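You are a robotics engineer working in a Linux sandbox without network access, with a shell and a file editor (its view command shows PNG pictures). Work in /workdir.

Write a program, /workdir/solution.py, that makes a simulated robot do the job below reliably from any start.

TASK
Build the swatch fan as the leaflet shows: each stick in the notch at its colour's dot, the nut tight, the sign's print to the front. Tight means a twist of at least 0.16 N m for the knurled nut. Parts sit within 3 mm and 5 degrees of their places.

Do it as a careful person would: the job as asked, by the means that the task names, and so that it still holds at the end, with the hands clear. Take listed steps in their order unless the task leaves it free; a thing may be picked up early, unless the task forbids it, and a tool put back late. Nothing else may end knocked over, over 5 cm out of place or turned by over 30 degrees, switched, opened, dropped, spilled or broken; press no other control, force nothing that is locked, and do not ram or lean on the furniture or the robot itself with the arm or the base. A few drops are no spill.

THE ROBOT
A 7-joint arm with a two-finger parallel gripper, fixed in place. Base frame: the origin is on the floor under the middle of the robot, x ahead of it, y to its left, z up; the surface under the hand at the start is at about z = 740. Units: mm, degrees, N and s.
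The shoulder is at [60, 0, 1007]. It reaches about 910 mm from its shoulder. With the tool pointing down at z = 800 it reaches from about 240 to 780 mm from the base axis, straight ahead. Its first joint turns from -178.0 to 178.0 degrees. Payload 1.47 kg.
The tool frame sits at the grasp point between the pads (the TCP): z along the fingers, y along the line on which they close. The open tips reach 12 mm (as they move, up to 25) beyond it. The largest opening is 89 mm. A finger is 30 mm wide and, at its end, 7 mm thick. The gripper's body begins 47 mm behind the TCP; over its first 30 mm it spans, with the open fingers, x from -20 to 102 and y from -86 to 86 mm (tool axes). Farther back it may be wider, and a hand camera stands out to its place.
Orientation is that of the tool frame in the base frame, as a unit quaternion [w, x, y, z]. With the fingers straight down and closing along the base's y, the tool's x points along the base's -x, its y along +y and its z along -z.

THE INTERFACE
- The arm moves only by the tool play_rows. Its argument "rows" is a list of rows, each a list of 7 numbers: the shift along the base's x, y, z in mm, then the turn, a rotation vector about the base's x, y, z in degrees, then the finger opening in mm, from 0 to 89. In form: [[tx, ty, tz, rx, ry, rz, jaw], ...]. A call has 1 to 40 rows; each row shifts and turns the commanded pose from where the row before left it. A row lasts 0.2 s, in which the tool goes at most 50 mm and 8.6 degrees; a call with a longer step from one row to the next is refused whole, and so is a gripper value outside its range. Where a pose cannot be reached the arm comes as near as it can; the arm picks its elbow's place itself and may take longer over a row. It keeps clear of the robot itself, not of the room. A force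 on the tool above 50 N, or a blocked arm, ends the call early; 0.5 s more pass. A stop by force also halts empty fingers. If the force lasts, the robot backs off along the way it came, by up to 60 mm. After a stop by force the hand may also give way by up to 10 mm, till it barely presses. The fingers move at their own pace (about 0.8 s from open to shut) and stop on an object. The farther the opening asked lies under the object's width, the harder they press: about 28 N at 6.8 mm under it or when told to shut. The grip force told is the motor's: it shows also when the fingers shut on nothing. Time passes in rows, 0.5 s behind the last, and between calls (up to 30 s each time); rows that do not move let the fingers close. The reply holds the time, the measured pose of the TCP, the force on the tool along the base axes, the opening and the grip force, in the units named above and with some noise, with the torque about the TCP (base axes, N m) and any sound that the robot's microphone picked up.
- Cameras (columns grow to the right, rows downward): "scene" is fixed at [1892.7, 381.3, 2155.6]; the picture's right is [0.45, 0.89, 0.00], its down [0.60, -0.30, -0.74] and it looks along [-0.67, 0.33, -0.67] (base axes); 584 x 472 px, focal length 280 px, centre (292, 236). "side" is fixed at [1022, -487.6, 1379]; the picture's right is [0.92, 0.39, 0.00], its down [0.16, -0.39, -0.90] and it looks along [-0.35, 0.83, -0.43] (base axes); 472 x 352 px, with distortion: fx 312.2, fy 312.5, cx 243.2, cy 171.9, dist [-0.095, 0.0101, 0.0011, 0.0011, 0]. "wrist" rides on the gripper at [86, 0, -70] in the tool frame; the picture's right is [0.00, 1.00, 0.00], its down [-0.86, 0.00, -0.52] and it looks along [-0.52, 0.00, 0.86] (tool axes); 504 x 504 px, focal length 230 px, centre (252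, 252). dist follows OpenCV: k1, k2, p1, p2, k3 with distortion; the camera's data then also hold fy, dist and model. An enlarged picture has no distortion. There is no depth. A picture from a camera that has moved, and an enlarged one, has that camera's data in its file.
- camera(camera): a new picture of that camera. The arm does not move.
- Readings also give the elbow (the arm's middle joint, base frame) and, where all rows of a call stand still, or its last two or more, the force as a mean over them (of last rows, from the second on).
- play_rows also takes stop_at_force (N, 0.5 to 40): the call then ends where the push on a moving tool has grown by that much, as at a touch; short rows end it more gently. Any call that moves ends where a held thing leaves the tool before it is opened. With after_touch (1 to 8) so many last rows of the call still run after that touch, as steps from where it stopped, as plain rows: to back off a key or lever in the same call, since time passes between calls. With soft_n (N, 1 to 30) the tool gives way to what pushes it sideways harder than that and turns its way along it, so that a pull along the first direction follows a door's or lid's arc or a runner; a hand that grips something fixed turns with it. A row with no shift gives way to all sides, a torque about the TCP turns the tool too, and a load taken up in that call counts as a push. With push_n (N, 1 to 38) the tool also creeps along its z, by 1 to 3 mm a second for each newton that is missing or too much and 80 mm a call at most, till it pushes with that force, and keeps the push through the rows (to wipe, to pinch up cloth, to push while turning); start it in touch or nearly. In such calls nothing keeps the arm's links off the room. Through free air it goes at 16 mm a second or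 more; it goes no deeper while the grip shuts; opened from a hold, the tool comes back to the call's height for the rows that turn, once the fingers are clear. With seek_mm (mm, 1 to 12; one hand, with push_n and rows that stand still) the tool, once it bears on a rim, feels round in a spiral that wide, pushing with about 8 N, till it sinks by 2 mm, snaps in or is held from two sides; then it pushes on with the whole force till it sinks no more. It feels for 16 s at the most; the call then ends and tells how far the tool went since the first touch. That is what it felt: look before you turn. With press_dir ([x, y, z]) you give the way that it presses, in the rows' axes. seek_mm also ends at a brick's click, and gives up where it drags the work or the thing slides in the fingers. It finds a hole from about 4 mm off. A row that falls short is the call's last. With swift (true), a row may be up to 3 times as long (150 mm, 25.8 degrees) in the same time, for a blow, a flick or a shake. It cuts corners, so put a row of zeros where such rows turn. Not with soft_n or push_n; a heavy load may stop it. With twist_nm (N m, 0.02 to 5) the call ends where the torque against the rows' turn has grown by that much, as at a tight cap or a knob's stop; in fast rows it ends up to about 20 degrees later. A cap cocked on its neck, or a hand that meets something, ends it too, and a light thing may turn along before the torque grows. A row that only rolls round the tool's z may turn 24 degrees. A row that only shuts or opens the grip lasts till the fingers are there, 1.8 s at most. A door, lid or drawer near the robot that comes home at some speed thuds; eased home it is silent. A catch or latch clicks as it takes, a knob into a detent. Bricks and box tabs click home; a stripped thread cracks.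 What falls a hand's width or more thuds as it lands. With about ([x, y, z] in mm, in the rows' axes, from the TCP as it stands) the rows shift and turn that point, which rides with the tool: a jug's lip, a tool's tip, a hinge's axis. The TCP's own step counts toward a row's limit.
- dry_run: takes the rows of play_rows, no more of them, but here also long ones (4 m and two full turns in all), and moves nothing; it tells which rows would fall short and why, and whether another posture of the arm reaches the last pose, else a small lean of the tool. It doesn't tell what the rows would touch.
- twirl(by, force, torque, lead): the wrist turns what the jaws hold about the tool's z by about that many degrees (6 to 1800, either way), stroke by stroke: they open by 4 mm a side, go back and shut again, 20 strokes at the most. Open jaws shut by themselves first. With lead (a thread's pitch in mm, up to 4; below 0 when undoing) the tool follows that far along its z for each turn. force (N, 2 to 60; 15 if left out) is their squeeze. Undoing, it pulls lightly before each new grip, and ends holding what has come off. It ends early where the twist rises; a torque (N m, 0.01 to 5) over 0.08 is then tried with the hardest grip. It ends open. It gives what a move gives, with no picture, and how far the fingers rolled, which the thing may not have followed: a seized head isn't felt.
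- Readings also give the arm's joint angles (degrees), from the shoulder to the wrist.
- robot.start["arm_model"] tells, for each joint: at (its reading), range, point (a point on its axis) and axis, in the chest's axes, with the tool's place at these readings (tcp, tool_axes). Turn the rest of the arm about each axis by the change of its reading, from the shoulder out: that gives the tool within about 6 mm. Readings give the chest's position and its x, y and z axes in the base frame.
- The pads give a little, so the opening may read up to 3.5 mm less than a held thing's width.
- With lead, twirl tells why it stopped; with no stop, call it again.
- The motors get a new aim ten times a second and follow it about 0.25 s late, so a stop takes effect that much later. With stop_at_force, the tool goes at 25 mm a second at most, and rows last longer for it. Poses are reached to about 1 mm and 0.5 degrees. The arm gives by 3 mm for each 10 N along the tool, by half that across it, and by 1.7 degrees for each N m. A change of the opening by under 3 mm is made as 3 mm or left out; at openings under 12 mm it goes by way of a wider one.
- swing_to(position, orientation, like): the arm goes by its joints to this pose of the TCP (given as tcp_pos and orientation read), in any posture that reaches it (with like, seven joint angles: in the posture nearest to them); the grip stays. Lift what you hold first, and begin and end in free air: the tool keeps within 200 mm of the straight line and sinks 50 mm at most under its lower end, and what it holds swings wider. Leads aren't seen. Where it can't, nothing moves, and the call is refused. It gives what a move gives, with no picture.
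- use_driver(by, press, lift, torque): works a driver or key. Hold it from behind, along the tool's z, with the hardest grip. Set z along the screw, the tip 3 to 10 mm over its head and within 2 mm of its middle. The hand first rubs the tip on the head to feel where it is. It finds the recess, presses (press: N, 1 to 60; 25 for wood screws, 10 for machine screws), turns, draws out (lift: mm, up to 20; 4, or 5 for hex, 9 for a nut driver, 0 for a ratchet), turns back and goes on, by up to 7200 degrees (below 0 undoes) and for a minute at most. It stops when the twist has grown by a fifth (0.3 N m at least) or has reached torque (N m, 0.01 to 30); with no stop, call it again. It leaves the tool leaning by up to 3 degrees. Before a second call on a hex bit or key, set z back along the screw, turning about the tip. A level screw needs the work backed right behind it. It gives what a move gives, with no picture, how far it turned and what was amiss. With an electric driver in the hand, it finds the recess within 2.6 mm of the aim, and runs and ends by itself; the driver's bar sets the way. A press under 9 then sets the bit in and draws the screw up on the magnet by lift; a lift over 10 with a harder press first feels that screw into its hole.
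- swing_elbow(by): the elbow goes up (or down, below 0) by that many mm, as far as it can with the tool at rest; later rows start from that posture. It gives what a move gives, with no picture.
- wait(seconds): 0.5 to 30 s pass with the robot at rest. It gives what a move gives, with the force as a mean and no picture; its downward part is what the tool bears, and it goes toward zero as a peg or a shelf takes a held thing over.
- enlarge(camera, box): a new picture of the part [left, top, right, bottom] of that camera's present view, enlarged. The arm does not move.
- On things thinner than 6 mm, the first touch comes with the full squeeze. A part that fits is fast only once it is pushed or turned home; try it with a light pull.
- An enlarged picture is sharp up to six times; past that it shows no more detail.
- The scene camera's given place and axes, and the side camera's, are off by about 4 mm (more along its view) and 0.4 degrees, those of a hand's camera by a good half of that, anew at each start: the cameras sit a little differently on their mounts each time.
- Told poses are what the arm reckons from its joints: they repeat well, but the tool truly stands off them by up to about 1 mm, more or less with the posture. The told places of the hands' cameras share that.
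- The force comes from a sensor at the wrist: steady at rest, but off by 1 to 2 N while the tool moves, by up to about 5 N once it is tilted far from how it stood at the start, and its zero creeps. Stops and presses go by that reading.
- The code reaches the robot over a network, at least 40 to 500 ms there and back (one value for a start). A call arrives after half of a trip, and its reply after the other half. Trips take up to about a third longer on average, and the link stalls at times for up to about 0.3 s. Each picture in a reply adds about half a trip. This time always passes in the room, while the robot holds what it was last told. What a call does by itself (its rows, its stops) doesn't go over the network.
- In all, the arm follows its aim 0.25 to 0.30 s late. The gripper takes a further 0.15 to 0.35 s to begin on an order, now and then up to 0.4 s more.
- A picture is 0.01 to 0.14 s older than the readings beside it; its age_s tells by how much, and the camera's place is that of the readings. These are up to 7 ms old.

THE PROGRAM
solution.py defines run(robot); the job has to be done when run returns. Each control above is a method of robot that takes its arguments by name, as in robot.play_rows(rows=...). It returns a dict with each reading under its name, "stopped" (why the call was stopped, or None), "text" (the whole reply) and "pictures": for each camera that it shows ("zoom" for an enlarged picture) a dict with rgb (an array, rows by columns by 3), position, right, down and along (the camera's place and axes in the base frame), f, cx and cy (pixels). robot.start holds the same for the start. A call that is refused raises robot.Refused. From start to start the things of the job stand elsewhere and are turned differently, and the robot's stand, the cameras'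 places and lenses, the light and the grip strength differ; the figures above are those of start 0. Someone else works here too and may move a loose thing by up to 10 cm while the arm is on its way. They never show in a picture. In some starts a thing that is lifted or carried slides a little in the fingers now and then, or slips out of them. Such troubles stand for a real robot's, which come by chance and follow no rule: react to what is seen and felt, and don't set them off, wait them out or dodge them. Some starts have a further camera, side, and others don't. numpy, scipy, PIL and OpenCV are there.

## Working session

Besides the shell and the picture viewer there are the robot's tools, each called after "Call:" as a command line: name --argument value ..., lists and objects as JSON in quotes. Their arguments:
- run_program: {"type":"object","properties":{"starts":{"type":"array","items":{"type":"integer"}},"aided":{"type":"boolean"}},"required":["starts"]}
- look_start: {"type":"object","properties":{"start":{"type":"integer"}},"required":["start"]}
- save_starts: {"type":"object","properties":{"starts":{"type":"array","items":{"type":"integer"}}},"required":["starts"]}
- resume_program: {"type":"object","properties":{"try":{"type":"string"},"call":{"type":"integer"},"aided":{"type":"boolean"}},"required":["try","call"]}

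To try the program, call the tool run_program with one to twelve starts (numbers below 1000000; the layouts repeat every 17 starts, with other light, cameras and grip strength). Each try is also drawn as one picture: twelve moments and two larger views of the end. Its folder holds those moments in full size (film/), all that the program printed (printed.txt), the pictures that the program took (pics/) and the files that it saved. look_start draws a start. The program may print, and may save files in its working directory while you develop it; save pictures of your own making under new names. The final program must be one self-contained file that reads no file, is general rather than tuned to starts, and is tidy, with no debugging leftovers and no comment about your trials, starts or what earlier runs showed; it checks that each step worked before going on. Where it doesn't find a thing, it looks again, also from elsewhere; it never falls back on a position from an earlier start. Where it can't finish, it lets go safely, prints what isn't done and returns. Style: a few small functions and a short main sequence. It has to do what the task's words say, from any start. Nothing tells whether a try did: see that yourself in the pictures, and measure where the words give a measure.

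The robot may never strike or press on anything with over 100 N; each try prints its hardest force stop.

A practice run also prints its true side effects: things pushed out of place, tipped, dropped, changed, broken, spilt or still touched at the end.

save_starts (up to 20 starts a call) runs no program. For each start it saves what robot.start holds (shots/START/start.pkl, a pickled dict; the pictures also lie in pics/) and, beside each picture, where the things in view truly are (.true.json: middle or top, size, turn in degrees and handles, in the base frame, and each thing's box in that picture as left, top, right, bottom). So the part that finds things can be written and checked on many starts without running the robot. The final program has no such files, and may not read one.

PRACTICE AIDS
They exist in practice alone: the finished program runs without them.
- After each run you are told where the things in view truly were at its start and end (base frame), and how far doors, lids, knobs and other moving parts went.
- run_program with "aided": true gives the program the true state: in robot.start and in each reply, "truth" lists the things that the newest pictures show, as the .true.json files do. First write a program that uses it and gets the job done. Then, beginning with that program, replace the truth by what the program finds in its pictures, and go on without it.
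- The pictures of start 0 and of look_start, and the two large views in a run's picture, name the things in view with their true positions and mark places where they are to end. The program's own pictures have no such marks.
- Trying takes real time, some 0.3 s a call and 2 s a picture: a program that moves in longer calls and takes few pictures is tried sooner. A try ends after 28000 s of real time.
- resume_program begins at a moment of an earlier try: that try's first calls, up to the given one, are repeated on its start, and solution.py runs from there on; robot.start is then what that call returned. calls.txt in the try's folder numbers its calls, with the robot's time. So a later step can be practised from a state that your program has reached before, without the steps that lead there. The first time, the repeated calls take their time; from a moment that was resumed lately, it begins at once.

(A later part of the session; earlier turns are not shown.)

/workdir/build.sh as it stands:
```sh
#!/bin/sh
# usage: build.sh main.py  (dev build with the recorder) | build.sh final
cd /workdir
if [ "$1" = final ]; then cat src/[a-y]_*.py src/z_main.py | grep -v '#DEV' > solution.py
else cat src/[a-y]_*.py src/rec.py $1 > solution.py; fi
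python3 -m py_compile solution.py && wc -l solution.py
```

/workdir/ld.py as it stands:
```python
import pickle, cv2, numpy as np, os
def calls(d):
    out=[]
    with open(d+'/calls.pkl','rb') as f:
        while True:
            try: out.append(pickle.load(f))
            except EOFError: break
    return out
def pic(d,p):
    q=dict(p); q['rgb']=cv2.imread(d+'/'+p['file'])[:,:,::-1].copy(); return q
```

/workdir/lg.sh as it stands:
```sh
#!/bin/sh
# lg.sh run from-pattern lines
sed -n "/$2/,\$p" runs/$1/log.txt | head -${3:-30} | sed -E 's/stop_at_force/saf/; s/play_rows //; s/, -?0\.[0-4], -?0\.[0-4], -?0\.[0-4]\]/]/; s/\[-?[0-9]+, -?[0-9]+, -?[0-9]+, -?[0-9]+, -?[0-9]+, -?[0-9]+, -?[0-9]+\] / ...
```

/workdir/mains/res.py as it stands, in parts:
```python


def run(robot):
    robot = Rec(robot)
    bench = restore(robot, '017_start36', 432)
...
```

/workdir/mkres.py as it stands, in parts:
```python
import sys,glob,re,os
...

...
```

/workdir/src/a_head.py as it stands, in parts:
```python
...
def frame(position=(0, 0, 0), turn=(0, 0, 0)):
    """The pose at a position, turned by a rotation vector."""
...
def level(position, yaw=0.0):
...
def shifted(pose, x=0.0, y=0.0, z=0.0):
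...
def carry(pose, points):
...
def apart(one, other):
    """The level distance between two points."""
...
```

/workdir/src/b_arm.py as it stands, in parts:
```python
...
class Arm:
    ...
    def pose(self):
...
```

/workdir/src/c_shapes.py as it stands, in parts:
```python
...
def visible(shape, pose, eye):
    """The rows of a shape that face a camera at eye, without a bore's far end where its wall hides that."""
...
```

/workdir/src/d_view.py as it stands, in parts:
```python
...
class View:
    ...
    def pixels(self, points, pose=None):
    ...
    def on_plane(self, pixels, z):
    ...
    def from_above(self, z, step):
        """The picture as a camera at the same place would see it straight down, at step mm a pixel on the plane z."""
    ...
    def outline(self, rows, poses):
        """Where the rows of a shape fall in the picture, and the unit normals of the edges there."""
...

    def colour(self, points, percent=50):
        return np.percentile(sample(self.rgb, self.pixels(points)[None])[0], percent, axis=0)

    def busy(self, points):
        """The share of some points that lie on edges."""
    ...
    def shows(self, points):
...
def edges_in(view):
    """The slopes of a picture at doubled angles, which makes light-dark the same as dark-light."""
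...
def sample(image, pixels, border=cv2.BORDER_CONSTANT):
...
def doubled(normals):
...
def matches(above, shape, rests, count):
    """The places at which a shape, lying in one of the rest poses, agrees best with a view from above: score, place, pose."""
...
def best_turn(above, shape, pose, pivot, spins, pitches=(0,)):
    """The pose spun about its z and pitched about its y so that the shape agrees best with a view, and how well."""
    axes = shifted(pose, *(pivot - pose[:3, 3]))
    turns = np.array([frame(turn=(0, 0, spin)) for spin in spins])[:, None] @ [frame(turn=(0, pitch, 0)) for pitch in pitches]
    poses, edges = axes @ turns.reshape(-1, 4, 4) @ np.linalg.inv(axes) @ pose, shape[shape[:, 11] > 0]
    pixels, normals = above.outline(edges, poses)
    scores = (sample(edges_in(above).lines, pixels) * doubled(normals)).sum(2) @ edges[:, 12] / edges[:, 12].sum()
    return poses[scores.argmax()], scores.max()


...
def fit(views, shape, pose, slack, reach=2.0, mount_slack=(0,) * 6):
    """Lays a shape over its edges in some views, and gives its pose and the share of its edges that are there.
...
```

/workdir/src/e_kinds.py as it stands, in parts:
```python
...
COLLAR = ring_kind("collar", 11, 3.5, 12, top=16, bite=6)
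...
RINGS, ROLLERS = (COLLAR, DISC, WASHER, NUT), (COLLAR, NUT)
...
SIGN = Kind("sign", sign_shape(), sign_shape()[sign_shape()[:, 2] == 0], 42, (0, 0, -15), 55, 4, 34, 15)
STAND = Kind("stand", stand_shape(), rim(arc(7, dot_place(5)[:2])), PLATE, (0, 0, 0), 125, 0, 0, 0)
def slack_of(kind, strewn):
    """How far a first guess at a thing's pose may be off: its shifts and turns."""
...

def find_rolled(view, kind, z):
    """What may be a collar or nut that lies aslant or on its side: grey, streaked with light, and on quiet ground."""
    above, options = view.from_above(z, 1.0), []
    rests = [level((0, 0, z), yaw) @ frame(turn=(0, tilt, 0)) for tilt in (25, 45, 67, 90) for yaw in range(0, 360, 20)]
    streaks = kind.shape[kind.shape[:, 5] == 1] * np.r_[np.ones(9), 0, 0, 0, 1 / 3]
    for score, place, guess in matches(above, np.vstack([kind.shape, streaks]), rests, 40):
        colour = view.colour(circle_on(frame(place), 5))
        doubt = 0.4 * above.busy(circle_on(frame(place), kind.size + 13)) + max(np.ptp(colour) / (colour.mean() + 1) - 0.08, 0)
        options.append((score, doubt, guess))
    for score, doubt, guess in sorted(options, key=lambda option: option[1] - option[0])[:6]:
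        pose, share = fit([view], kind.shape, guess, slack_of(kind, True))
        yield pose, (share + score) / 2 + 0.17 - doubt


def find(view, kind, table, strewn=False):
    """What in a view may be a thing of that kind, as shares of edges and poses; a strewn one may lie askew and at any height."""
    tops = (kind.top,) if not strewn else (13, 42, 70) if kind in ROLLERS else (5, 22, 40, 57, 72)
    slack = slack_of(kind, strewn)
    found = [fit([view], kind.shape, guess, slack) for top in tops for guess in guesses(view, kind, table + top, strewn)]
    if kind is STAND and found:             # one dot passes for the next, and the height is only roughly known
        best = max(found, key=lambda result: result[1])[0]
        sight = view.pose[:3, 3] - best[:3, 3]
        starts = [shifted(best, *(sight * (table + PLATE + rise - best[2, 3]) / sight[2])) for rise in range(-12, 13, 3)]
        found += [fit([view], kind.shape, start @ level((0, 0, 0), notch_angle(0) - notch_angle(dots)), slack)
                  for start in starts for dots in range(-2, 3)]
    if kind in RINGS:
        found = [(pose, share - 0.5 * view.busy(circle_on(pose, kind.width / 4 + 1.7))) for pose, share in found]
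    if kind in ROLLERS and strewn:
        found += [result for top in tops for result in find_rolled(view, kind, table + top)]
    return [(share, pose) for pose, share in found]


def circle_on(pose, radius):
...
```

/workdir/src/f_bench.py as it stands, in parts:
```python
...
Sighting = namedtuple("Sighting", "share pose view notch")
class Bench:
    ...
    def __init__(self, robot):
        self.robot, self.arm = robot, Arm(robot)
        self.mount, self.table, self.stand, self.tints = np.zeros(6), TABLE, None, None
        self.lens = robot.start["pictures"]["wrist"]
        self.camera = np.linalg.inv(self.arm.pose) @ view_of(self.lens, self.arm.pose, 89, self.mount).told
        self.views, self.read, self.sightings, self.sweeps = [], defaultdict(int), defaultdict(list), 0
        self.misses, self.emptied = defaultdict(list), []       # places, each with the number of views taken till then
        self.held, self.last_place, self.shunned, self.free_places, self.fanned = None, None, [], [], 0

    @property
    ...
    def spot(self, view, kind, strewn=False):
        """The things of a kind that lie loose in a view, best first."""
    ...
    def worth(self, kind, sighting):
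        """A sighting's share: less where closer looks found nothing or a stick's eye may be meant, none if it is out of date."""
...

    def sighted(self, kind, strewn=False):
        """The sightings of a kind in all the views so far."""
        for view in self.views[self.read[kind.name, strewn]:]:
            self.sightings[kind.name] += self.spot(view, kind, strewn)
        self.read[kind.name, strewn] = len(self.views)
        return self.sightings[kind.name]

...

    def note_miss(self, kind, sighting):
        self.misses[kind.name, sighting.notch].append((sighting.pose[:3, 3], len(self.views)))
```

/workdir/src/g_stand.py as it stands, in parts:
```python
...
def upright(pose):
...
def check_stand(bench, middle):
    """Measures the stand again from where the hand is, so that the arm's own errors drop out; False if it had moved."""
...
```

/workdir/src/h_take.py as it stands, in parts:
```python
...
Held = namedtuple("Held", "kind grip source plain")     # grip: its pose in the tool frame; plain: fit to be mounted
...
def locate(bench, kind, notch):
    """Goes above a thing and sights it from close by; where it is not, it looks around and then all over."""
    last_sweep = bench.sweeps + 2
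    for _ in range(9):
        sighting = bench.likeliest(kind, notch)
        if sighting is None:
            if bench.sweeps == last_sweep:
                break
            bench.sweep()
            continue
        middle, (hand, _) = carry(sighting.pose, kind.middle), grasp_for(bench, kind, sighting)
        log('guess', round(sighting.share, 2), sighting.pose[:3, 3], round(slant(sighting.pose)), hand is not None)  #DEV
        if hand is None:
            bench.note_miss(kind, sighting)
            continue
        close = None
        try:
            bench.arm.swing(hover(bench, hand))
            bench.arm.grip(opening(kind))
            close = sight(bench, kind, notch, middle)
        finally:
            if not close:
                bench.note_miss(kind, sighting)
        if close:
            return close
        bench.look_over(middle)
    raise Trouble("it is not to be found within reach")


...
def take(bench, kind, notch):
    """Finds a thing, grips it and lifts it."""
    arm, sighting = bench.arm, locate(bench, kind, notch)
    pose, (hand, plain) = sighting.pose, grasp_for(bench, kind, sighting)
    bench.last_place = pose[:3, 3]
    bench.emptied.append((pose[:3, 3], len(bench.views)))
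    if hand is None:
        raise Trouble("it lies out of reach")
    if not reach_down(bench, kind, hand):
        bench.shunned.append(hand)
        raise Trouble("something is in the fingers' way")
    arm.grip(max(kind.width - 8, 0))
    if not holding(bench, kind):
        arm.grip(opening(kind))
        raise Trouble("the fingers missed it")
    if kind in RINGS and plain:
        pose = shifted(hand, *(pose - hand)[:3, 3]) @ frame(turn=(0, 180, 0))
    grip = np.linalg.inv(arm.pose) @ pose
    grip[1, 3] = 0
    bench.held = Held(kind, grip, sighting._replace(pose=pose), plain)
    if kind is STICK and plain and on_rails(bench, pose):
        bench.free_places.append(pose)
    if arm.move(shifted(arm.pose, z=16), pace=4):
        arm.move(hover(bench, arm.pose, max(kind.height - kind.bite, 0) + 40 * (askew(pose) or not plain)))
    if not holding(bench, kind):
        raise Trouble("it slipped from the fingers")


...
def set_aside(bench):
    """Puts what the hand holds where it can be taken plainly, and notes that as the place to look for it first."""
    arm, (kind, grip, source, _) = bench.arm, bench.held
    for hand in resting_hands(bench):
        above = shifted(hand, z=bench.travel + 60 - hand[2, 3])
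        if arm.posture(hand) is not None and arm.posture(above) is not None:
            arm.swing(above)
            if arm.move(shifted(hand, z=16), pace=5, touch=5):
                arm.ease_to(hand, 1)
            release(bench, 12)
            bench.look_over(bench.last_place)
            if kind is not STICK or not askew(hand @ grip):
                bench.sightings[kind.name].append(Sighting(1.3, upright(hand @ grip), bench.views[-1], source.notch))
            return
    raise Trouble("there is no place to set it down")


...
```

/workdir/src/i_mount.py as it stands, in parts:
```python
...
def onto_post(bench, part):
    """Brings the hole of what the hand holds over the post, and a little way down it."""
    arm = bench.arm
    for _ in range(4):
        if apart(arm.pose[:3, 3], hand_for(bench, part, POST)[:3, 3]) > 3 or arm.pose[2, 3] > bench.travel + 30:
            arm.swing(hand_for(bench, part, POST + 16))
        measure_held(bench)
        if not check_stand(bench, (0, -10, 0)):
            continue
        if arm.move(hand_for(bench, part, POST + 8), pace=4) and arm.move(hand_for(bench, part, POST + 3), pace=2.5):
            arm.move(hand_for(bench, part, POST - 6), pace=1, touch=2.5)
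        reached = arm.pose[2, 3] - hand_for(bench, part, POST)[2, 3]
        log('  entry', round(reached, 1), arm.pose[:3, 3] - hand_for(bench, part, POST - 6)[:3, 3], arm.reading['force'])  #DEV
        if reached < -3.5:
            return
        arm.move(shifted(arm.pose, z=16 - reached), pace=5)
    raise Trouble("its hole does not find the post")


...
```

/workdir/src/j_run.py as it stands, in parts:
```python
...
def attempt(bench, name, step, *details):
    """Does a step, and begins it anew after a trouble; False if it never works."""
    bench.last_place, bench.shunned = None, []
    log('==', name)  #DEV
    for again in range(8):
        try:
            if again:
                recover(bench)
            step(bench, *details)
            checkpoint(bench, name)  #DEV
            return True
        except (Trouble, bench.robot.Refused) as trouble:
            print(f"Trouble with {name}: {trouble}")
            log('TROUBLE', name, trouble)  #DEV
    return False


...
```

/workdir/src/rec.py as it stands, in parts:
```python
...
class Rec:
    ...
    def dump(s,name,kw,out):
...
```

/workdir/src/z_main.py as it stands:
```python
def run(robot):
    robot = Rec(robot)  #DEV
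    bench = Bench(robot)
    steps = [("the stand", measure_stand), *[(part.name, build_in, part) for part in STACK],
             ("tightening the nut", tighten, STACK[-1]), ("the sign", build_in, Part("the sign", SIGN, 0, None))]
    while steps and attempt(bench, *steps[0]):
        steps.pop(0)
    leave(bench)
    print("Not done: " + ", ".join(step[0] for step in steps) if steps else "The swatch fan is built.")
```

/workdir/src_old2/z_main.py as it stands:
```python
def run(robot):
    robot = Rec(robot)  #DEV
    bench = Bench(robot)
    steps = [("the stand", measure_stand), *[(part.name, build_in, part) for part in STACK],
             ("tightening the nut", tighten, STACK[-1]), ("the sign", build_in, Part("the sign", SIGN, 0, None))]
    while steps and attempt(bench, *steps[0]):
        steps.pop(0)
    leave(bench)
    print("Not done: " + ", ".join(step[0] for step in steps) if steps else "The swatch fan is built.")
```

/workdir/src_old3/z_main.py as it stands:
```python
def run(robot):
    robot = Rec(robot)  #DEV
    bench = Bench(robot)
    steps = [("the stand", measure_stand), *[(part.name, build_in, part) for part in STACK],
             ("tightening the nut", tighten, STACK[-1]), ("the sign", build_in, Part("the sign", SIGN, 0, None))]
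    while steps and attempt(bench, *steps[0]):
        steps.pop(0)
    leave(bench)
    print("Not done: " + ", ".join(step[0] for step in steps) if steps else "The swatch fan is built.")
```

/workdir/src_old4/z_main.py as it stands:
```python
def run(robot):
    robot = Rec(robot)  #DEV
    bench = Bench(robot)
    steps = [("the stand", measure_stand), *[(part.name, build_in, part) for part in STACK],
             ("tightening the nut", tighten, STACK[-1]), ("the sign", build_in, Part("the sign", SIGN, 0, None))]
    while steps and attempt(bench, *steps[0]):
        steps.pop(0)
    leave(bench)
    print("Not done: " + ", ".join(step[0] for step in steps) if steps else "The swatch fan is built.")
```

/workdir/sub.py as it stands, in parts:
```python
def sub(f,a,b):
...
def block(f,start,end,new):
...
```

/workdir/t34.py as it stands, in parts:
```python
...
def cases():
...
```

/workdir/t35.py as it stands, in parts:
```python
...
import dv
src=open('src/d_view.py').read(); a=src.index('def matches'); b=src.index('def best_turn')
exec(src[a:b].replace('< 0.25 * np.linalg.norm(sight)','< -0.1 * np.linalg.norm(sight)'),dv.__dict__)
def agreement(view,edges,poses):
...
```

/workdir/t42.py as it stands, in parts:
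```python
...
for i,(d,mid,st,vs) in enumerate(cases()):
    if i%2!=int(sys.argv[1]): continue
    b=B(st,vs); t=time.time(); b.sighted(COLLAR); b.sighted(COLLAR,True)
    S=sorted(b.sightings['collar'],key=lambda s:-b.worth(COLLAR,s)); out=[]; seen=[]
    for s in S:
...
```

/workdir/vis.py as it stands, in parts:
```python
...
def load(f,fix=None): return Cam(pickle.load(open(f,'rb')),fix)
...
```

View /workdir/v/a.png

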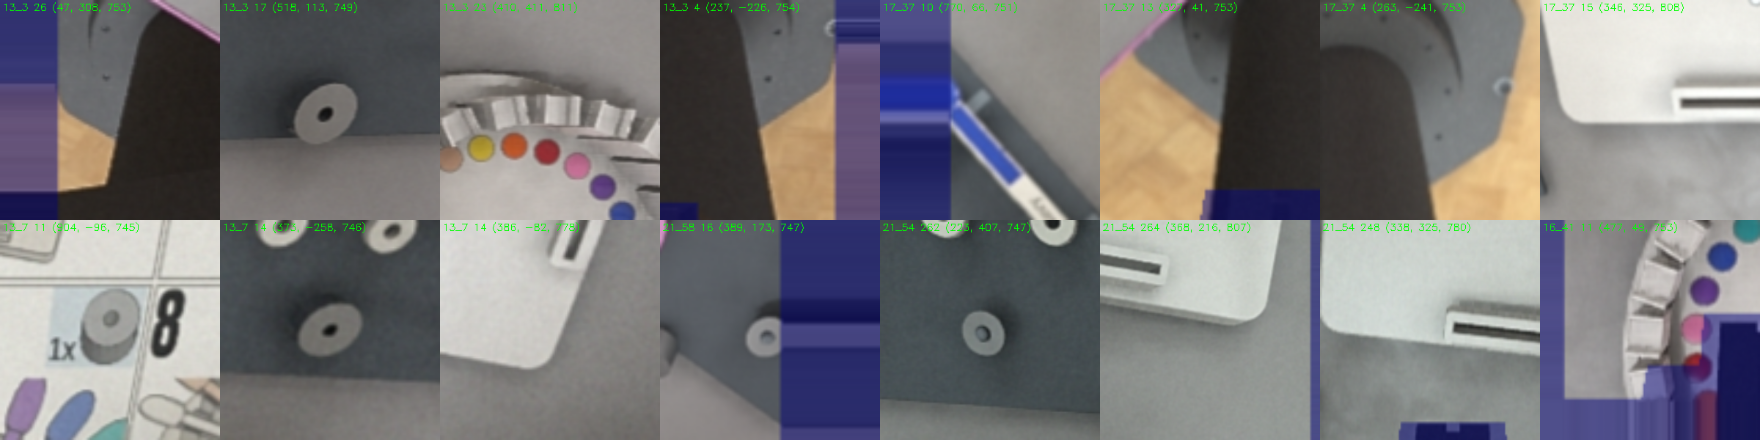

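```bash
cd /workdir && cat > t39.py <<'E'
from t34 import *
import dv,sys
streaks=COLLAR.shape[COLLAR.shape[:,5]==1]*np.r_[np.ones(9),0,0,0,1/3]
sh=COLLAR.shape.copy(); sh[np.linalg.norm(sh[:,:2],axis=1)<5,12]*=0.4
MARK=np.vstack([sh,streaks])
def agree(v,p,M):
    e=visible(M,p,v.pose[:3,3])
    if not len(e): return 0
    px,nn=v.outline(e,p); return (sample(edges_in(v).lines,px[None])[0]*doubled(nn)).sum(1)@e[:,12]/max(e[:,12].sum(),1e-6)
rows=[]
for ci,(d,mid,st,vs) in enumerate(cases()):
    if ci%2!=int(sys.argv[1]): continue
    for v,top in product(vs,(13,42,70)):
        z=st['table']+top; above=v.from_above(z,1.0)
        if top>13 and not any(v.shows(p) for p in circle_on(st['stand'],80)): continue
        rests=[level((0,0,z),yaw)@frame(turn=(0,tilt,0)) for tilt in (25,45,67,90) for yaw in range(0,360,20)]
        for k,(sc,pl,g) in enumerate(matches(above,MARK,rests,40)):
            m=carry(g,COLLAR.middle)
            if np.linalg.norm(m[:2])<240 or np.linalg.norm(m[:2]-(60,0))>850 or (top>13 and apart(m,st['stand'][:3,3])>150): continue
            true=apart(v.on_plane(v.pixels(m),mid[2]),mid)<9
            ring=lambda r:circle_on(frame(m),r)
            sur=[above.busy(ring(r)) for r in (4,8,16,19,22,26,30)]
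            p,s=fit([v],COLLAR.shape,g,(4,4,4,10,10,0))
            col=v.colour(ring(5)); sat=np.ptp(col)/(col.mean()+1)
            rows.append(dict(c=ci,d=d,n=v.n,k=k,top=top,true=true,t=sc,t2=agree(above,p,MARK),sh0=agree(above,g,streaks),sh=agree(above,p,streaks),rim=agree(above,p,sh),s=s,sur=sur,sat=sat,p=p,g=g,m=carry(p,COLLAR.middle),clear=above.shows(ring(14))))
    print(d,len(rows),flush=True)
pickle.dump(rows,open(f'rows39_{sys.argv[1]}.pkl','wb'))
E
export OMP_NUM_THREADS=1 OPENBLAS_NUM_THREADS=1; time (python3 t39.py 0 > o1.txt 2>&1 & python3 t39.py 1 > o2.txt 2>&1; wait); cat o1.txt o2.txt
```

```text
013_start3 760
017_start37 1506
013_start7 2264
021_start58 3010
021_start54 3479
017_start39 3479
016_start37 754
021_start54 1507
016_start41 2271
021_start54 2553
017_start37 2666
real	5m44.675s
user	10m2.164s
sys	0m1.303s
```

```bash
cd /workdir && cat > t40.py <<'E'
import pickle,numpy as np
np.set_printoptions(precision=2,suppress=True,linewidth=170)
R=pickle.load(open('/workdir/rows39_0.pkl','rb'))+pickle.load(open('/workdir/rows39_1.pkl','rb'))
for r in R:
    if r['c'] in(4,5,6) and np.linalg.norm(r['m'][:2]-(347,200))<15: r['true']=True
def show(name,f,n=2,R=R,short=False):
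    print('--',name); o=[]
    for c in range(10):
        rs=sorted([r for r in R if r['c']==c],key=lambda r:-f(r))
        places=[];rank=None;best=0
        for r in rs:
            if r['true'] and r['top']==13: rank=len(places); best=f(r); break
            if not any(np.linalg.norm(r['m'][:2]-q)<15 for q in places): places.append(r['m'][:2])
        F=[r for r in rs if not r['true']]
        o.append(f'{rank}:{best:.2f}/{f(F[0]):.2f}')
        if not short: print(c,'rank',rank,f'{best:.2f}',[(round(float(f(r)),2),r['m'].round().astype(int).tolist(),r['n']) for r in F][:n])
    if short: print('  ',*o)
pen=lambda r,w=0.4:w*np.mean(r['sur'][5:])+max(0,r['sat']-0.08)
if __name__=='__main__':
  for r in R:
    if r['true'] and r['top']==13 and r['s']>0.45: print(r['c'],r['n'],'k',r['k'],*[f"{k}{r[k]:.2f}" for k in('t','t2','sh0','sh','rim','s')],np.array(r['sur']),round(np.degrees(np.arccos(abs(r['p'][2,2])))))
  for name,f in (('s+t2',lambda r:(r['s']+r['t2'])/2-pen(r)),('s+sh',lambda r:(r['s']+r['sh'])/2-pen(r)),('s+sh+rim',lambda r:(r['s']+r['sh']+r['rim'])/3-pen(r)),
    ('s+sh+in',lambda r:(r['s']+r['sh']+np.mean(r['sur'][:2]))/3-pen(r)),('s+t+in',lambda r:(r['s']+r['t']+np.mean(r['sur'][:2]))/3-pen(r)),('s+t+in8',lambda r:(r['s']+r['t']+r['sur'][1])/3-pen(r)),('s+t2+in',lambda r:(r['s']+r['t2']+np.mean(r['sur'][:2]))/3-pen(r)),
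    ('pre t+in8',lambda r:(r['t']+r['sur'][1])/2-pen(r)),('pre t+sh0+in8',lambda r:(r['t']+r['sh0']+r['sur'][1])/3-pen(r))):
    show(name,f,short=True)
E
python3 t40.py
```

```text
0 22 k 5 t0.52 t20.56 sh00.55 sh0.61 rim0.53 s0.49 [0.77 0.78 0.46 0.42 0.29 0.16 0.12] 87
0 25 k 3 t0.55 t20.56 sh00.67 sh0.67 rim0.50 s0.77 [0.77 0.78 0.52 0.43 0.26 0.15 0.15] 89
2 21 k 17 t0.43 t20.36 sh00.28 sh0.13 rim0.45 s0.46 [0.81 0.82 0.5  0.46 0.32 0.18 0.13] 29
2 24 k 4 t0.52 t20.49 sh00.62 sh0.60 rim0.44 s0.56 [0.77 0.78 0.5  0.49 0.32 0.17 0.14] 87
4 13 k 14 t0.49 t20.41 sh00.52 sh0.53 rim0.35 s0.56 [0.77 0.66 0.48 0.35 0.25 0.13 0.11] 21
4 16 k 4 t0.56 t20.59 sh00.39 sh0.44 rim0.66 s0.83 [0.65 0.65 0.46 0.33 0.22 0.15 0.12] 37
4 17 k 7 t0.54 t20.59 sh00.47 sh0.50 rim0.63 s0.81 [0.59 0.64 0.47 0.29 0.19 0.14 0.11] 38
4 26 k 0 t0.55 t20.54 sh00.23 sh0.18 rim0.71 s0.86 [0.57 0.45 0.43 0.31 0.29 0.27 0.23] 74
4 26 k 1 t0.52 t20.45 sh00.07 sh-0.08 rim0.69 s0.84 [0.53 0.62 0.42 0.43 0.37 0.28 0.18] 36
6 16 k 0 t0.64 t20.64 sh00.49 sh0.57 rim0.68 s0.87 [0.7  0.72 0.55 0.45 0.25 0.15 0.13] 38
6 17 k 6 t0.55 t20.65 sh00.48 sh0.56 rim0.69 s0.87 [0.75 0.72 0.55 0.41 0.24 0.15 0.11] 38
6 26 k 1 t0.52 t20.51 sh00.28 sh0.20 rim0.66 s0.86 [0.63 0.45 0.44 0.35 0.29 0.29 0.26] 73
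6 26 k 3 t0.50 t20.51 sh00.06 sh0.04 rim0.72 s0.88 [0.61 0.65 0.53 0.49 0.4  0.26 0.23] 36
8 248 k 32 t0.42 t20.48 sh00.39 sh0.48 rim0.48 s0.55 [0.47 0.65 0.52 0.51 0.28 0.2  0.18] 87
8 257 k 32 t0.42 t20.42 sh00.42 sh0.51 rim0.32 s0.53 [0.43 0.58 0.53 0.38 0.27 0.16 0.14] 84
8 260 k 30 t0.45 t20.57 sh00.47 sh0.51 rim0.61 s0.76 [0.85 0.67 0.58 0.48 0.36 0.24 0.15] 89
8 264 k 27 t0.46 t20.48 sh00.55 sh0.61 rim0.35 s0.50 [0.59 0.66 0.38 0.34 0.26 0.2  0.17] 87
1 24 k 4 t0.52 t20.52 sh00.64 sh0.61 rim0.47 s0.61 [0.87 0.76 0.52 0.49 0.33 0.17 0.14] 88
3 22 k 5 t0.48 t20.54 sh00.55 sh0.56 rim0.54 s0.61 [0.78 0.72 0.4  0.36 0.26 0.14 0.11] 89
3 25 k 4 t0.50 t20.52 sh00.62 sh0.63 rim0.47 s0.75 [0.79 0.75 0.47 0.38 0.25 0.12 0.11] 90
5 13 k 5 t0.53 t20.56 sh00.53 sh0.59 rim0.54 s0.60 [0.78 0.76 0.55 0.4  0.28 0.15 0.11] 37
5 16 k 0 t0.67 t20.67 sh00.55 sh0.61 rim0.69 s0.89 [0.7  0.69 0.55 0.39 0.22 0.14 0.11] 38
5 17 k 0 t0.62 t20.67 sh00.58 sh0.62 rim0.69 s0.87 [0.64 0.68 0.51 0.32 0.21 0.14 0.12] 38
5 26 k 0 t0.57 t20.57 sh00.28 sh0.21 rim0.73 s0.87 [0.6  0.48 0.44 0.31 0.31 0.25 0.23] 74
5 26 k 1 t0.54 t20.54 sh00.08 sh0.04 rim0.77 s0.89 [0.55 0.64 0.48 0.46 0.37 0.26 0.19] 36
7 170 k 33 t0.44 t20.56 sh00.49 sh0.53 rim0.57 s0.73 [0.87 0.65 0.54 0.49 0.35 0.24 0.18] 89
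-- s+t2
   0:0.60/0.55 0:0.50/0.44 2:0.46/0.52 0:0.59/0.51 0:0.66/0.51 0:0.73/0.50 0:0.71/0.49 0:0.56/0.43 0:0.59/0.46 12:0.25/0.42
-- s+sh
   0:0.66/0.55 0:0.55/0.54 1:0.52/0.52 0:0.65/0.57 0:0.61/0.58 0:0.70/0.54 0:0.67/0.52 0:0.54/0.50 0:0.55/0.50 11:0.27/0.54
-- s+sh+rim
   0:0.59/0.50 0:0.50/0.43 0:0.47/0.44 0:0.57/0.47 0:0.60/0.51 0:0.68/0.46 0:0.66/0.44 0:0.53/0.42 0:0.55/0.44 7:0.26/0.42
-- s+sh+in
   0:0.68/0.62 0:0.62/0.62 3:0.58/0.59 0:0.67/0.65 2:0.59/0.64 0:0.68/0.61 0:0.67/0.60 0:0.59/0.58 0:0.60/0.57 8:0.37/0.59
-- s+t+in
   0:0.64/0.62 1:0.59/0.63 6:0.55/0.61 0:0.63/0.61 0:0.63/0.61 0:0.70/0.59 0:0.69/0.59 0:0.56/0.53 0:0.58/0.56 11:0.37/0.50
-- s+t+in8
   0:0.64/0.62 2:0.57/0.60 3:0.56/0.61 0:0.62/0.58 0:0.63/0.59 0:0.70/0.61 0:0.69/0.56 0:0.52/0.51 1:0.55/0.58 10:0.37/0.50
-- s+t2+in
   0:0.64/0.56 0:0.59/0.53 1:0.55/0.55 0:0.63/0.57 0:0.64/0.56 0:0.70/0.58 0:0.70/0.56 0:0.60/0.49 0:0.62/0.54 9:0.35/0.49
-- pre t+in8
   8:0.60/0.71 14:0.58/0.75 12:0.59/0.74 8:0.57/0.67 17:0.55/0.68 2:0.63/0.65 1:0.63/0.67 17:0.47/0.65 15:0.48/0.61 9:0.42/0.61
-- pre t+sh0+in8
   4:0.61/0.69 3:0.58/0.64 4:0.58/0.62 2:0.57/0.67 6:0.51/0.62 1:0.58/0.63 3:0.56/0.62 15:0.44/0.59 11:0.48/0.59 5:0.41/0.61
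```

```bash
cd /workdir && cat > t44.py <<'E'
from t40 import *
for w in (0.25,0.4,0.55):
  show(f's+2t2 {w}',lambda r:(r['s']+2*r['t2'])/3-pen(r,w),short=True)
  show(f's+sh+rim {w}',lambda r:(r['s']+r['sh']+r['rim'])/3-pen(r,w),short=True)
print([ (th,sum(r['t']-pen(r)>th for r in R)) for th in (0.2,0.25,0.3)],len(R))
print([(round(r['t']-pen(r),2),r['k']) for r in R if r['true'] and r['c']>=7 and r['top']==13])
E
python3 t44.py
```

```text
-- s+2t2 0.25
   1:0.59/0.60 0:0.51/0.48 4:0.48/0.52 0:0.57/0.54 0:0.63/0.52 0:0.71/0.52 0:0.69/0.51 0:0.56/0.47 0:0.59/0.50 10:0.32/0.43
-- s+sh+rim 0.25
   0:0.61/0.57 0:0.53/0.48 0:0.49/0.47 0:0.59/0.54 0:0.62/0.55 0:0.70/0.50 0:0.68/0.51 0:0.56/0.47 0:0.57/0.50 6:0.32/0.47
-- s+2t2 0.4
   1:0.57/0.57 0:0.49/0.43 3:0.45/0.47 0:0.55/0.48 0:0.61/0.49 0:0.69/0.47 0:0.67/0.44 0:0.53/0.41 0:0.56/0.45 11:0.25/0.41
-- s+sh+rim 0.4
   0:0.59/0.50 0:0.50/0.43 0:0.47/0.44 0:0.57/0.47 0:0.60/0.51 0:0.68/0.46 0:0.66/0.44 0:0.53/0.42 0:0.55/0.44 7:0.26/0.42
-- s+2t2 0.55
   0:0.55/0.54 0:0.46/0.39 1:0.43/0.44 0:0.54/0.46 0:0.59/0.46 0:0.67/0.45 0:0.65/0.42 0:0.50/0.40 0:0.53/0.44 12:0.19/0.40
-- s+sh+rim 0.55
   0:0.57/0.42 0:0.48/0.39 0:0.45/0.40 0:0.55/0.43 0:0.58/0.46 0:0.66/0.43 0:0.64/0.40 0:0.49/0.38 0:0.52/0.39 9:0.19/0.37
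[(0.2, np.int64(4293)), (0.25, np.int64(3067)), (0.3, np.int64(1673))] 6145
[(np.float32(0.34), 32), (np.float32(0.36), 32), (np.float32(0.37), 30), (np.float32(0.34), 20), (np.float32(0.38), 27), (np.float32(0.38), 28), (np.float32(0.36), 15), (np.float32(0.35), 33), (np.float32(0.35), 19), (np.float32(0.29), 39), (np.float32(0.38), 29), (np.float32(0.31), 2), (np.float32(0.28), 34)]
```

```bash
cd /workdir && python3 - <<'E'
from sub import *
sub('d_view.py','''    def colour(self, points, percent=50):''','''    def agreement(self, rows, poses):
        """How well the picture's edges run along the rows of a shape, for each of some poses."""
        pixels, normals = self.outline(rows, poses)
        return (sample(edges_in(self).lines, pixels) * doubled(normals)).sum(2) @ rows[:, 12] / rows[:, 12].sum()

    def colour(self, points, percent=50):''')
sub('d_view.py','''    poses, edges = axes @ turns.reshape(-1, 4, 4) @ np.linalg.inv(axes) @ pose, shape[shape[:, 11] > 0]
    pixels, normals = above.outline(edges, poses)
    scores = (sample(edges_in(above).lines, pixels) * doubled(normals)).sum(2) @ edges[:, 12] / edges[:, 12].sum()
''','''    poses = axes @ turns.reshape(-1, 4, 4) @ np.linalg.inv(axes) @ pose
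    scores = above.agreement(shape[shape[:, 11] > 0], poses)
''')
block('e_kinds.py','def find_rolled','def find(view','''def find_rolled(view, kind, z):
    """What may be a collar or nut that lies aslant or on its side: grey, with streaks of light along its flank, on quiet ground."""
    above, rims = view.from_above(z, 1.0), kind.shape.copy()
    rims[np.linalg.norm(rims[:, :2], axis=1) < 5, 12] *= 0.4
    streaks = rims[rims[:, 5] == 1] * np.r_[np.ones(9), 0, 0, 0, 1 / 3]
    rests = [level((0, 0, z), yaw) @ frame(turn=(0, tilt, 0)) for tilt in (25, 45, 67, 90) for yaw in range(0, 360, 20)]
    for score, place, guess in matches(above, np.vstack([rims, streaks]), rests, 60):
        colour = view.colour(circle_on(frame(place), 5))
        doubt = 0.4 * above.busy(circle_on(frame(place), kind.size + 13)) + max(np.ptp(colour) / (colour.mean() + 1) - 0.08, 0)
        if score - doubt > 0.28:
            pose, share = fit([view], kind.shape, guess, slack_of(kind, True))
            seen = [visible(rows, pose, view.pose[:3, 3]) for rows in (rims, streaks)]
            yield pose, (share + sum(above.agreement(rows, pose[None])[0] for rows in seen if len(rows))) / 3 + 0.22 - doubt


''')
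sub('f_bench.py','''        self.views, self.read, self.sightings, self.sweeps = [], defaultdict(int), defaultdict(list), 0
''','''        self.views, self.sightings, self.sweeps = [], {}, 0
''')
sub('f_bench.py','''        self.held, self.last_place, self.shunned, self.free_places, self.fanned = None, None, [], [], 0
''','''        self.held, self.free_places, self.fanned = None, [], 0
        self.begin_step()

    def begin_step(self):
        """Forgets what was noted about the last part: its place, the grips that failed, and the views from before it was lifted."""
        self.last_place, self.set_down, self.shunned, self.outdated = None, [], [], 0
''')
block('f_bench.py','    def sighted(','    def note_miss','''    def sighted(self, kind, strewn=False, first=0):
        """The sightings of a kind in the views so far."""
        for view in self.views[first:]:
            if (view, kind.name, strewn) not in self.sightings:
                self.sightings[view, kind.name, strewn] = self.spot(view, kind, strewn)
            yield from self.sightings[view, kind.name, strewn]

    def likeliest(self, kind, notch=None):
        """The best sighting of a thing since it was last lifted, or None."""
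        options = [(0.45, None)] + [(self.worth(kind, sighting), sighting) for sighting in self.set_down]
        for strewn in (False,) if kind in (STAND, SIGN) else (False, True):
            if max(worth for worth, _ in options) < (0.7 if kind in ROLLERS else 0.58):
                options += [(self.worth(kind, sighting), sighting) for sighting in self.sighted(kind, strewn, self.outdated)
                            if sighting.notch == notch]
        return max(options, key=lambda option: option[0])[1]

''')
sub('h_take.py','''                bench.sightings[kind.name].append(Sighting(1.3, upright(hand @ grip), bench.views[-1], source.notch))
''','''                bench.set_down = [Sighting(1.3, upright(hand @ grip), bench.views[-1], source.notch)]
''')
sub('h_take.py','''    bench.held = Held(kind, grip, sighting._replace(pose=pose), plain)
''','''    bench.held, bench.outdated = Held(kind, grip, sighting._replace(pose=pose), plain), len(bench.views)
''')
sub('j_run.py','''    bench.last_place, bench.shunned = None, []
''','''    bench.begin_step()
''')
sub('h_take.py','''    last_sweep = bench.sweeps + 2
    for _ in range(9):
        sighting = bench.likeliest(kind, notch)
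        if sighting is None:
            if bench.sweeps == last_sweep:
                break
''','''    sweeps = bench.sweeps
    for tries in range(9):
        sighting = bench.likeliest(kind, notch)
        if sighting is None or (tries == 4 and bench.sweeps == sweeps):
            if bench.sweeps == sweeps + 2:
                break
''')
sub('i_mount.py','''    """Brings the hole of what the hand holds over the post, and a little way down it."""
    arm = bench.arm
    for _ in range(4):
''','''    """Brings the hole of what the hand holds over the post, and a little way down it; where it meets the top, it tries a little aside."""
    arm = bench.arm
    for x, y in ((0, 0), (0, 0), (0.6, 0), (-0.6, 0), (0, 0.6), (0, -0.6)):
''')
sub('i_mount.py','''        if not check_stand(bench, (0, -10, 0)):
            continue
''','''        if not check_stand(bench, (0, -10, 0)):
            continue
        bench.stand = shifted(bench.stand, x, y)
''')
E
grep -n "def worth" -A12 src/f_bench.py; grep -h -B3 "^  entry" runs/016_start49/log.txt | grep -v "^#" | grep -B2 -A0 "entry [-]\?[0-3]\." | cut -c1-110 | head -40
```

```text
87:    def worth(self, kind, sighting):
88-        """A sighting's share: less where closer looks found nothing or a stick's eye may be meant, none if it is out of date."""
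89-        missed, emptied = ([count for place, count in notes if apart(place, sighting.pose[:3, 3]) < 15]
90-                           for notes in (self.misses[kind.name, sighting.notch], self.emptied))
91-        if max(missed + emptied, default=0) > self.views.index(sighting.view):
92-            return 0
93-        eye = kind in RINGS and any(stick.share > 0.6 and apart(stick.pose[:3, 3], sighting.pose[:3, 3]) < 15
94-                                    for stick in self.sighted(STICK))
95-        return sighting.share - 0.15 * len(missed) - 0.25 * eye - 0.03 * askew(sighting.pose)
96-
97-    def sighted(self, kind, strewn=False, first=0):
98-        """The sightings of a kind in the views so far."""
99-        for view in self.views[first:]:
  entry -5.8 [-0.43 -0.25  0.16] [-0.6, 0.8, 0.0]
--
  entry -0.7 [0.34 0.38 5.34] [-0.7, 0.5, 0.4]
--
  entry -5.4 [-0.12  0.61  0.6 ] [-0.9, 0.4, -0.1]
--
  entry -0.2 [0.13 0.22 5.83] [-0.9, 0.0, 0.1]
--
  entry -6.0 [-0.17  0.53 -0.03] [-1.1, 0.5, 0.2]
--
  entry -0.5 [0.18 0.01 5.48] [-1.1, 0.2, 0.1]
--
  entry -5.5 [-0.18 -0.4   0.49] [-1.0, 0.4, 0.0]
--
  entry 0.5 [0.78 0.87 6.45] [-0.7, 0.1, 0.6]
--
  entry -6.0 [ 0.1  -0.02 -0.05] [-1.0, 0.4, 0.3]
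--
  entry -1.5 [0.04 0.03 4.49] [-0.9, 0.4, 0.1]
--
  entry -1.2 [ 0.33 -0.09  4.82] [-1.1, 0.3, 0.3]
```

```bash
cd /workdir && cat > t41.py <<'E'
from t34 import *
class B(Bench):
    def __init__(s,st,vs):
        s.table,s.stand,s.tints,s.fanned=st['table'],st['stand'],st['tints'],0
        s.views,s.sightings,s.misses,s.emptied=vs,{},defaultdict(list),[]; s.begin_step()
E
sed -i "s/b.sighted(COLLAR); b.sighted(COLLAR,True)/A=[*b.sighted(COLLAR),*b.sighted(COLLAR,True)]/; s/b.sightings\['collar'\]/A/; s/if i%2!=int(sys.argv\[1\]): continue/if str(i) not in sys.argv[1:]: continue/" t42.py
export OMP_NUM_THREADS=1 OPENBLAS_NUM_THREADS=1; time (timeout 560 python3 t42.py 2 7 9 > o1.txt 2>&1 & timeout 560 python3 t42.py 3 8 > o2.txt 2>&1; wait); cat o1.txt o2.txt
```

```text
017_start37 16 118 5 *0.66[51, 556, 753]t87v24 0.66[768, 64, 749]t73v10 0.65[342, 308, 747]t23v19 0.61[360, 312, 803]t19v16 0.60[406, 260, 804]t26v16
021_start54 3 18 5 *0.73[245, 330, 752]t89v170 0.60[375, 391, 783]t83v172 0.58[344, 309, 807]t28v172 0.57[377, 248, 776]t25v174 0.57[393, 237, 780]t65v170
017_start37 1 6 11 0.61[357, 309, 804]t24v171 0.60[400, 252, 776]t21v171 0.54[341, 308, 746]t23v171 0.52[212, 409, 751]t80v171 0.49[276, 417, 746]t10v171 *0.45[445, 314, 750]t55v171
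021_start54 16 119 5 *0.76[53, 556, 752]t90v25 0.66[409, 408, 810]t88v23 0.64[342, 308, 747]t26v19 0.62[457, 400, 753]t88v23 0.62[406, 259, 804]t24v16
021_start54 5 29 5 *0.74[244, 330, 752]t89v260 0.63[375, 391, 782]t83v262 0.62[405, 254, 776]t24v257 0.59[437, 402, 810]t90v257 0.57[347, 310, 746]t20v262
real	2m29.342s
user	4m49.762s
sys	0m0.882s
```

```bash
cd /workdir && python3 mkres.py 021_start54 166 "the collar" 1; sed -n 164,168p runs/021_start54/calls.txt | cut -c1-150
```

```text
1327 solution.py
164 340.2 s swing_to
165 342.3 s swing_to
166 344.3 s swing_to
167 345.9 s play_rows
168 347.4 s swing_to
```

Call:
resume_program --try "021_start54" --call 166

```text
start 54: the program ran to its end; ended at 492 s after 69 calls; force stops 0; side effects: none; picture: runs/022_start54/film.png
truly, at the start (base frame, mm): swatch fan stand middle [429.0, 327.0, 787.0], turned -50.0 degrees; spacer collar middle [52.0, 557.0, 750.0], turned 47.0 degrees; white swatch stick middle [620.0, 190.0, 760.0], turned -49.0 degrees; beige swatch stick middle [228.0, 554.0, 760.0], turned -44.0 degrees; yellow swatch stick middle [709.0, 89.0, 760.0], turned -49.0 degrees; orange swatch stick middle [292.0, 491.0, 760.0], turned -44.0 degrees; red swatch stick middle [679.0, 123.0, 760.0], turned -49.0 degrees; pink swatch stick middle [163.0, 617.0, 760.0], turned -44.0 degrees; purple swatch stick middle [325.0, 460.0, 760.0], turned -44.0 degrees; blue swatch stick middle [739.0, 55.0, 760.0], turned -49.0 degrees; teal swatch stick middle [195.0, 585.0, 760.0], turned -44.0 degrees; green swatch stick middle [590.0, 224.0, 760.0], turned -49.0 degrees; brown swatch stick middle [260.0, 523.0, 760.0], turned -44.0 degrees; black swatch stick middle [650.0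, 156.0, 760.0], turned -49.0 degrees; cover disc middle [168.0, 460.0, 759.0], turned -44.0 degrees; steel washer middle [225.0, 404.0, 761.0], turned -44.0 degrees
truly, at the end (base frame, mm): swatch fan stand middle [429.0, 327.0, 787.0], turned -50.0 degrees; spacer collar middle [419.0, 317.0, 760.0], turned -77.0 degrees; white swatch stick middle [620.0, 190.0, 760.0], turned -49.0 degrees; beige swatch stick middle [228.0, 554.0, 760.0], turned -44.0 degrees; yellow swatch stick middle [709.0, 89.0, 760.0], turned -49.0 degrees; orange swatch stick middle [292.0, 491.0, 760.0], turned -44.0 degrees; red swatch stick middle [679.0, 123.0, 760.0], turned -49.0 degrees; pink swatch stick middle [163.0, 617.0, 760.0], turned -44.0 degrees; purple swatch stick middle [325.0, 460.0, 760.0], turned -44.0 degrees; blue swatch stick middle [739.0, 55.0, 760.0], turned -49.0 degrees; teal swatch stick middle [195.0, 585.0, 760.0], turned -44.0 degrees; green swatch stick middle [590.0, 224.0, 760.0], turned -49.0 degrees; brown swatch stick middle [260.0, 523.0, 760.0], turned -44.0 degrees; black swatch stick middle [650.0, 156.0, 760.0], turned -49.0 degrees; cover disc middle [168.0, 460.0, 759.0], turned -44.0 degrees; steel washer middle [225.0, 404.0, 761.0], turned -44.0 degrees
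Trouble with the collar: resumed
True
```

```bash
cd /workdir && ./lg.sh 022_start54 "== the collar$" 100 170 | grep -v "pic$"
```

```text
== the collar
TROUBLE the collar resumed
#2 346.8s {(2, [0.0, 0.0, 0.0], 0.0)} [331.2, 311.8, 931.2] F [0.1, 0.1, 0.2] w 0.0 22.5 
#3 348.4s swing_to {} [328.3, 203.9, 960.2] F [-0.1, -0.1, 0.3] w 0.0 23.0 
#4 349.8s swing_to {} [325.2, 96.1, 989.5] F [0.0, 0.3, 0.5] w 0.0 22.5 
#6 352.2s swing_to {} [283.1, 262.3, 990.2] F [0.1, 0.2, 0.1] w 0.0 23.0 
#8 354.7s swing_to {} [110.6, 277.3, 989.9] F [0.3, 0.2, 0.4] w 0.0 22.3 
guess 0.79 [ 56.91 552.15 751.94] 90 True
#10 387.4s swing_to {} [81.4, 416.2, 932.2] F [0.2, -0.1, 0.3] w 0.0 22.8 
#11 389.3s swing_to {} [52.3, 555.7, 874.7] F [0.4, -0.3, 0.5] w 0.0 22.3 
#12 390.9s {(2, [0.0, 0.0, 0.0], 34.0)} [52.3, 555.7, 874.7] F [0.1, -0.1, 0.3] w 33.9 0.0 
#14 393.6s swing_to {} [52.3, 555.4, 874.6] F [0.1, -0.1, 0.1] w 33.9 0.1 
sight collar None [ 52.52 556.24 751.99] []
#16 395.4s {(2, [0.0, 0.0, 40.2], 34.0)} [52.5, 555.1, 914.8] F [0.2, 0.0, 0.2] w 33.9 0.0 
#17 397.1s {(2, [0.0, 0.0, 0.0], 0.0)} [52.5, 555.0, 914.6] F [0.3, -0.1, 0.1] w 0.0 22.5 
#18 398.8s swing_to {} [53.5, 475.6, 990.3] F [0.1, 0.3, 0.4] w 0.0 22.8 
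guess 0.75 [243.69 324.23 751.32] 89 True
#20 406.5s swing_to {} [243.7, 330.9, 874.6] F [0.0, 0.0, 0.5] w 0.0 22.4 
#21 408.9s {(2, [0.0, 0.0, 0.0], 34.0)} [243.7, 330.8, 875.4] F [-0.1, -0.2, 0.5] w 33.9 0.1 
#23 411.6s swing_to {} [243.8, 330.4, 875.2] F [0.0, -0.2, 0.4] w 33.9 0.1 
sight collar None [244.06 330.22 751.42] [(0.77, array([244.41, 337.01, 749.42]), -67.8, 90), (0.77, array([244.41, 337.01, 749.42]), -68.0, 90)]
#25 415.0s swing_to {} [244.0, 331.1, 875.0] F [0.3, -0.1, 0.1] w 33.9 0.0 
#26 419.0s {(17, [0.1, -0.1, -84.3], 34.0), 'saf': 5} [244.1, 331.4, 790.2] F [0.1, -0.1, 0.5] w 33.9 0.0 
#27 422.2s {(13, [0.0, -0.4, -19.5], 34.0), 'saf': 3} [244.3, 330.6, 770.5] F [0.1, 0.1, 0.3] w 33.9 0.1 
#28 424.2s {(2, [0.0, 0.0, 0.0], 14.0)} [244.2, 330.5, 770.5] F [0.0, 0.0, 0.3] w 20.3 16.6 
#29 425.6s {(4, [0.0, 0.0, 16.0], 14.0)} [244.5, 331.2, 786.8] F [0.3, -0.4, 0.1] w 20.3 16.3 
#30 427.2s {(5, [-0.2, -0.9, 134.2], 14.0)} [244.4, 329.9, 921.1] F [0.1, 0.0, 0.4] w 20.3 15.5 
#31 429.1s swing_to {} [340.2, 273.7, 928.2] F [0.0, 0.0, 0.4] w 20.3 16.5 
#32 430.4s swing_to {} [387.6, 247.3, 931.8] F [-0.6, 0.1, 0.5] w 20.3 16.6 
#33 431.7s swing_to {} [435.5, 219.3, 934.9] F [0.3, -0.2, 0.0] w 20.3 16.5 
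#34 438.3s {(30, [-0.2, -0.2, -149.4], 14.0), 'saf': 5} [435.6, 219.0, 785.1] F [0.1, 0.1, 0.4] w 20.3 16.8 
#35 440.0s {(10, [-0.3, 0.1, -15.6], 14.0), 'saf': 3} [435.5, 218.7, 780.7] F [0.3, 0.2, 0.3] w 20.3 16.6 stopped in row 6: touch
#36 441.4s {(2, [0.0, 0.0, 0.0], 34.0)} [435.4, 218.8, 780.7] F [0.3, 0.2, 0.4] w 33.6 0.0 
#37 442.6s {(3, [0.0, 0.0, 12.0], 34.0)} [435.4, 218.7, 792.0] F [-0.1, 0.2, 0.3] w 33.6 0.1 
#38 443.8s {(3, [0.0, 0.0, 83.0], 34.0)} [434.6, 219.2, 875.0] F [0.2, 0.1, 0.1] w 33.6 0.1 
#39 444.8s {(2, [0.0, 0.0, 39.8], 34.0)} [435.3, 218.9, 915.0] F [0.0, 0.3, 0.1] w 33.6 0.0 
#40 446.4s {(2, [0.0, 0.0, 0.0], 0.0)} [435.3, 219.0, 915.2] F [-0.1, 0.1, 0.2] w 0.0 22.4 
#41 447.9s swing_to {} [419.1, 212.9, 934.2] F [-0.1, 0.1, 0.5] w 0.0 23.0 
#42 449.4s swing_to {} [403.2, 206.3, 952.8] F [0.2, -0.2, 0.3] w 0.0 22.7 
#43 451.4s swing_to {} [371.1, 193.4, 989.8] F [-0.1, -0.3, 0.6] w 0.0 22.5 
guess 1.3 [440.05 239.52 762.68] 0 True
#45 453.5s swing_to {} [439.9, 239.4, 874.8] F [0.0, -0.2, 0.2] w 0.0 22.4 
#46 455.1s {(2, [0.0, 0.0, 0.0], 34.0)} [440.0, 239.4, 874.9] F [-0.1, -0.2, 0.4] w 33.9 0.0 
#48 457.8s swing_to {} [439.9, 239.6, 874.9] F [0.0, -0.4, 0.2] w 33.9 0.1 
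sight collar None [440.05 239.52 756.68] [(0.94, array([438.68, 231.04, 765.49]), 0.0, 0), (0.94, array([438.68, 231.04, 765.49]), 0.0, 0)]
#50 460.9s swing_to {} [438.4, 230.8, 874.9] F [0.0, -0.2, 0.4] w 33.9 0.1 
#51 464.6s {(15, [0.3, 0.2, -70.2], 34.0), 'saf': 5} [438.9, 231.1, 804.0] F [0.1, -0.2, 0.0] w 33.9 0.1 
#52 467.8s {(13, [-0.2, -0.1, -19.3], 34.0), 'saf': 3} [438.5, 231.2, 785.2] F [-0.3, -0.1, 0.7] w 33.9 0.0 
#53 469.7s {(2, [0.0, 0.0, 0.0], 14.0)} [439.2, 231.0, 785.3] F [-0.1, 0.1, 0.6] w 22.0 16.7 
#54 471.1s {(4, [0.0, 0.0, 16.0], 14.0)} [438.8, 230.9, 801.7] F [0.0, -0.3, 0.4] w 22.0 16.5 
#55 472.3s {(3, [0.5, -0.1, 79.3], 14.0)} [439.2, 231.1, 880.1] F [0.6, -0.2, -0.2] w 22.0 16.7 
#56 474.8s swing_to {} [418.2, 317.5, 881.7] F [0.2, -0.2, 0.3] w 21.5 16.6 
  held 0.83 [-1.32  0.08  0.19] [ 0.   -0.32 -0.  ]
  stand 0.68 [ 0.14 -0.02  0.  ] 0.13
#59 476.3s {(3, [-0.6, 0.8, -8.3], 14.0)} [417.4, 317.9, 872.9] F [0.2, -0.5, 0.4] w 21.5 16.1 
#60 477.3s {(2, [0.2, 0.4, -4.5], 14.0)} [417.6, 318.1, 868.8] F [-0.1, 0.0, 0.2] w 21.5 15.8 
#61 479.9s {(10, [-0.0, 0.2, -9.4], 14.0), 'saf': 2.5} [418.0, 318.6, 859.8] F [0.1, -0.3, 0.5] w 21.5 15.9 
  entry -5.6 [0.41 0.34 0.38] [0.1, -0.3, 0.5]
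#62 483.1s {(13, [-0.4, -0.3, -63.0, 0.5, 0.2, 0.0], 14.0), 'saf': 6} [418.1, 318.7, 797.5] F [-0.1, -0.2, 0.4] w 21.5 16.3 
#63 484.9s {(6, [-0.5, -0.4, -8.7], 14.0), 'saf': 3} [416.8, 317.5, 788.3] F [0.3, 0.0, 0.3] w 21.2 16.6 
  down [-0.79 -0.76 -0.5 ] [0.3, 0.0, 0.3]
#64 486.3s {(2, [0.0, 0.0, 0.0], 29.0)} [416.8, 317.4, 788.3] F [0.0, -0.1, 0.5] w 28.4 0.1 
#65 487.5s {(3, [0.0, 0.0, 12.0], 29.0)} [417.0, 317.6, 800.5] F [0.1, -0.1, 0.2] w 28.4 0.1 
#66 488.7s {(3, [0.0, 0.0, 74.5], 29.0)} [416.6, 317.1, 875.0] F [-0.1, -0.7, 0.9] w 28.4 0.1 
  seated 0.7 [-0.56 -0.09 -0.27] [-0.1  -0.17 -0.  ] False
== the collar @ 67
#68 490.1s {(3, [0.0, 0.0, 80.0], 29.0)} [417.4, 317.4, 955.6] F [0.1, -0.1, 0.8] w 28.4 0.1 
#69 492.1s {(2, [0.0, 0.0, 0.0], 89.0)} [417.4, 317.6, 955.4] F [0.1, -0.2, 0.3] w 88.7 0.1 
```

```bash
cd /workdir && ./build.sh src/z_main.py
```

```text
1321 solution.py
```

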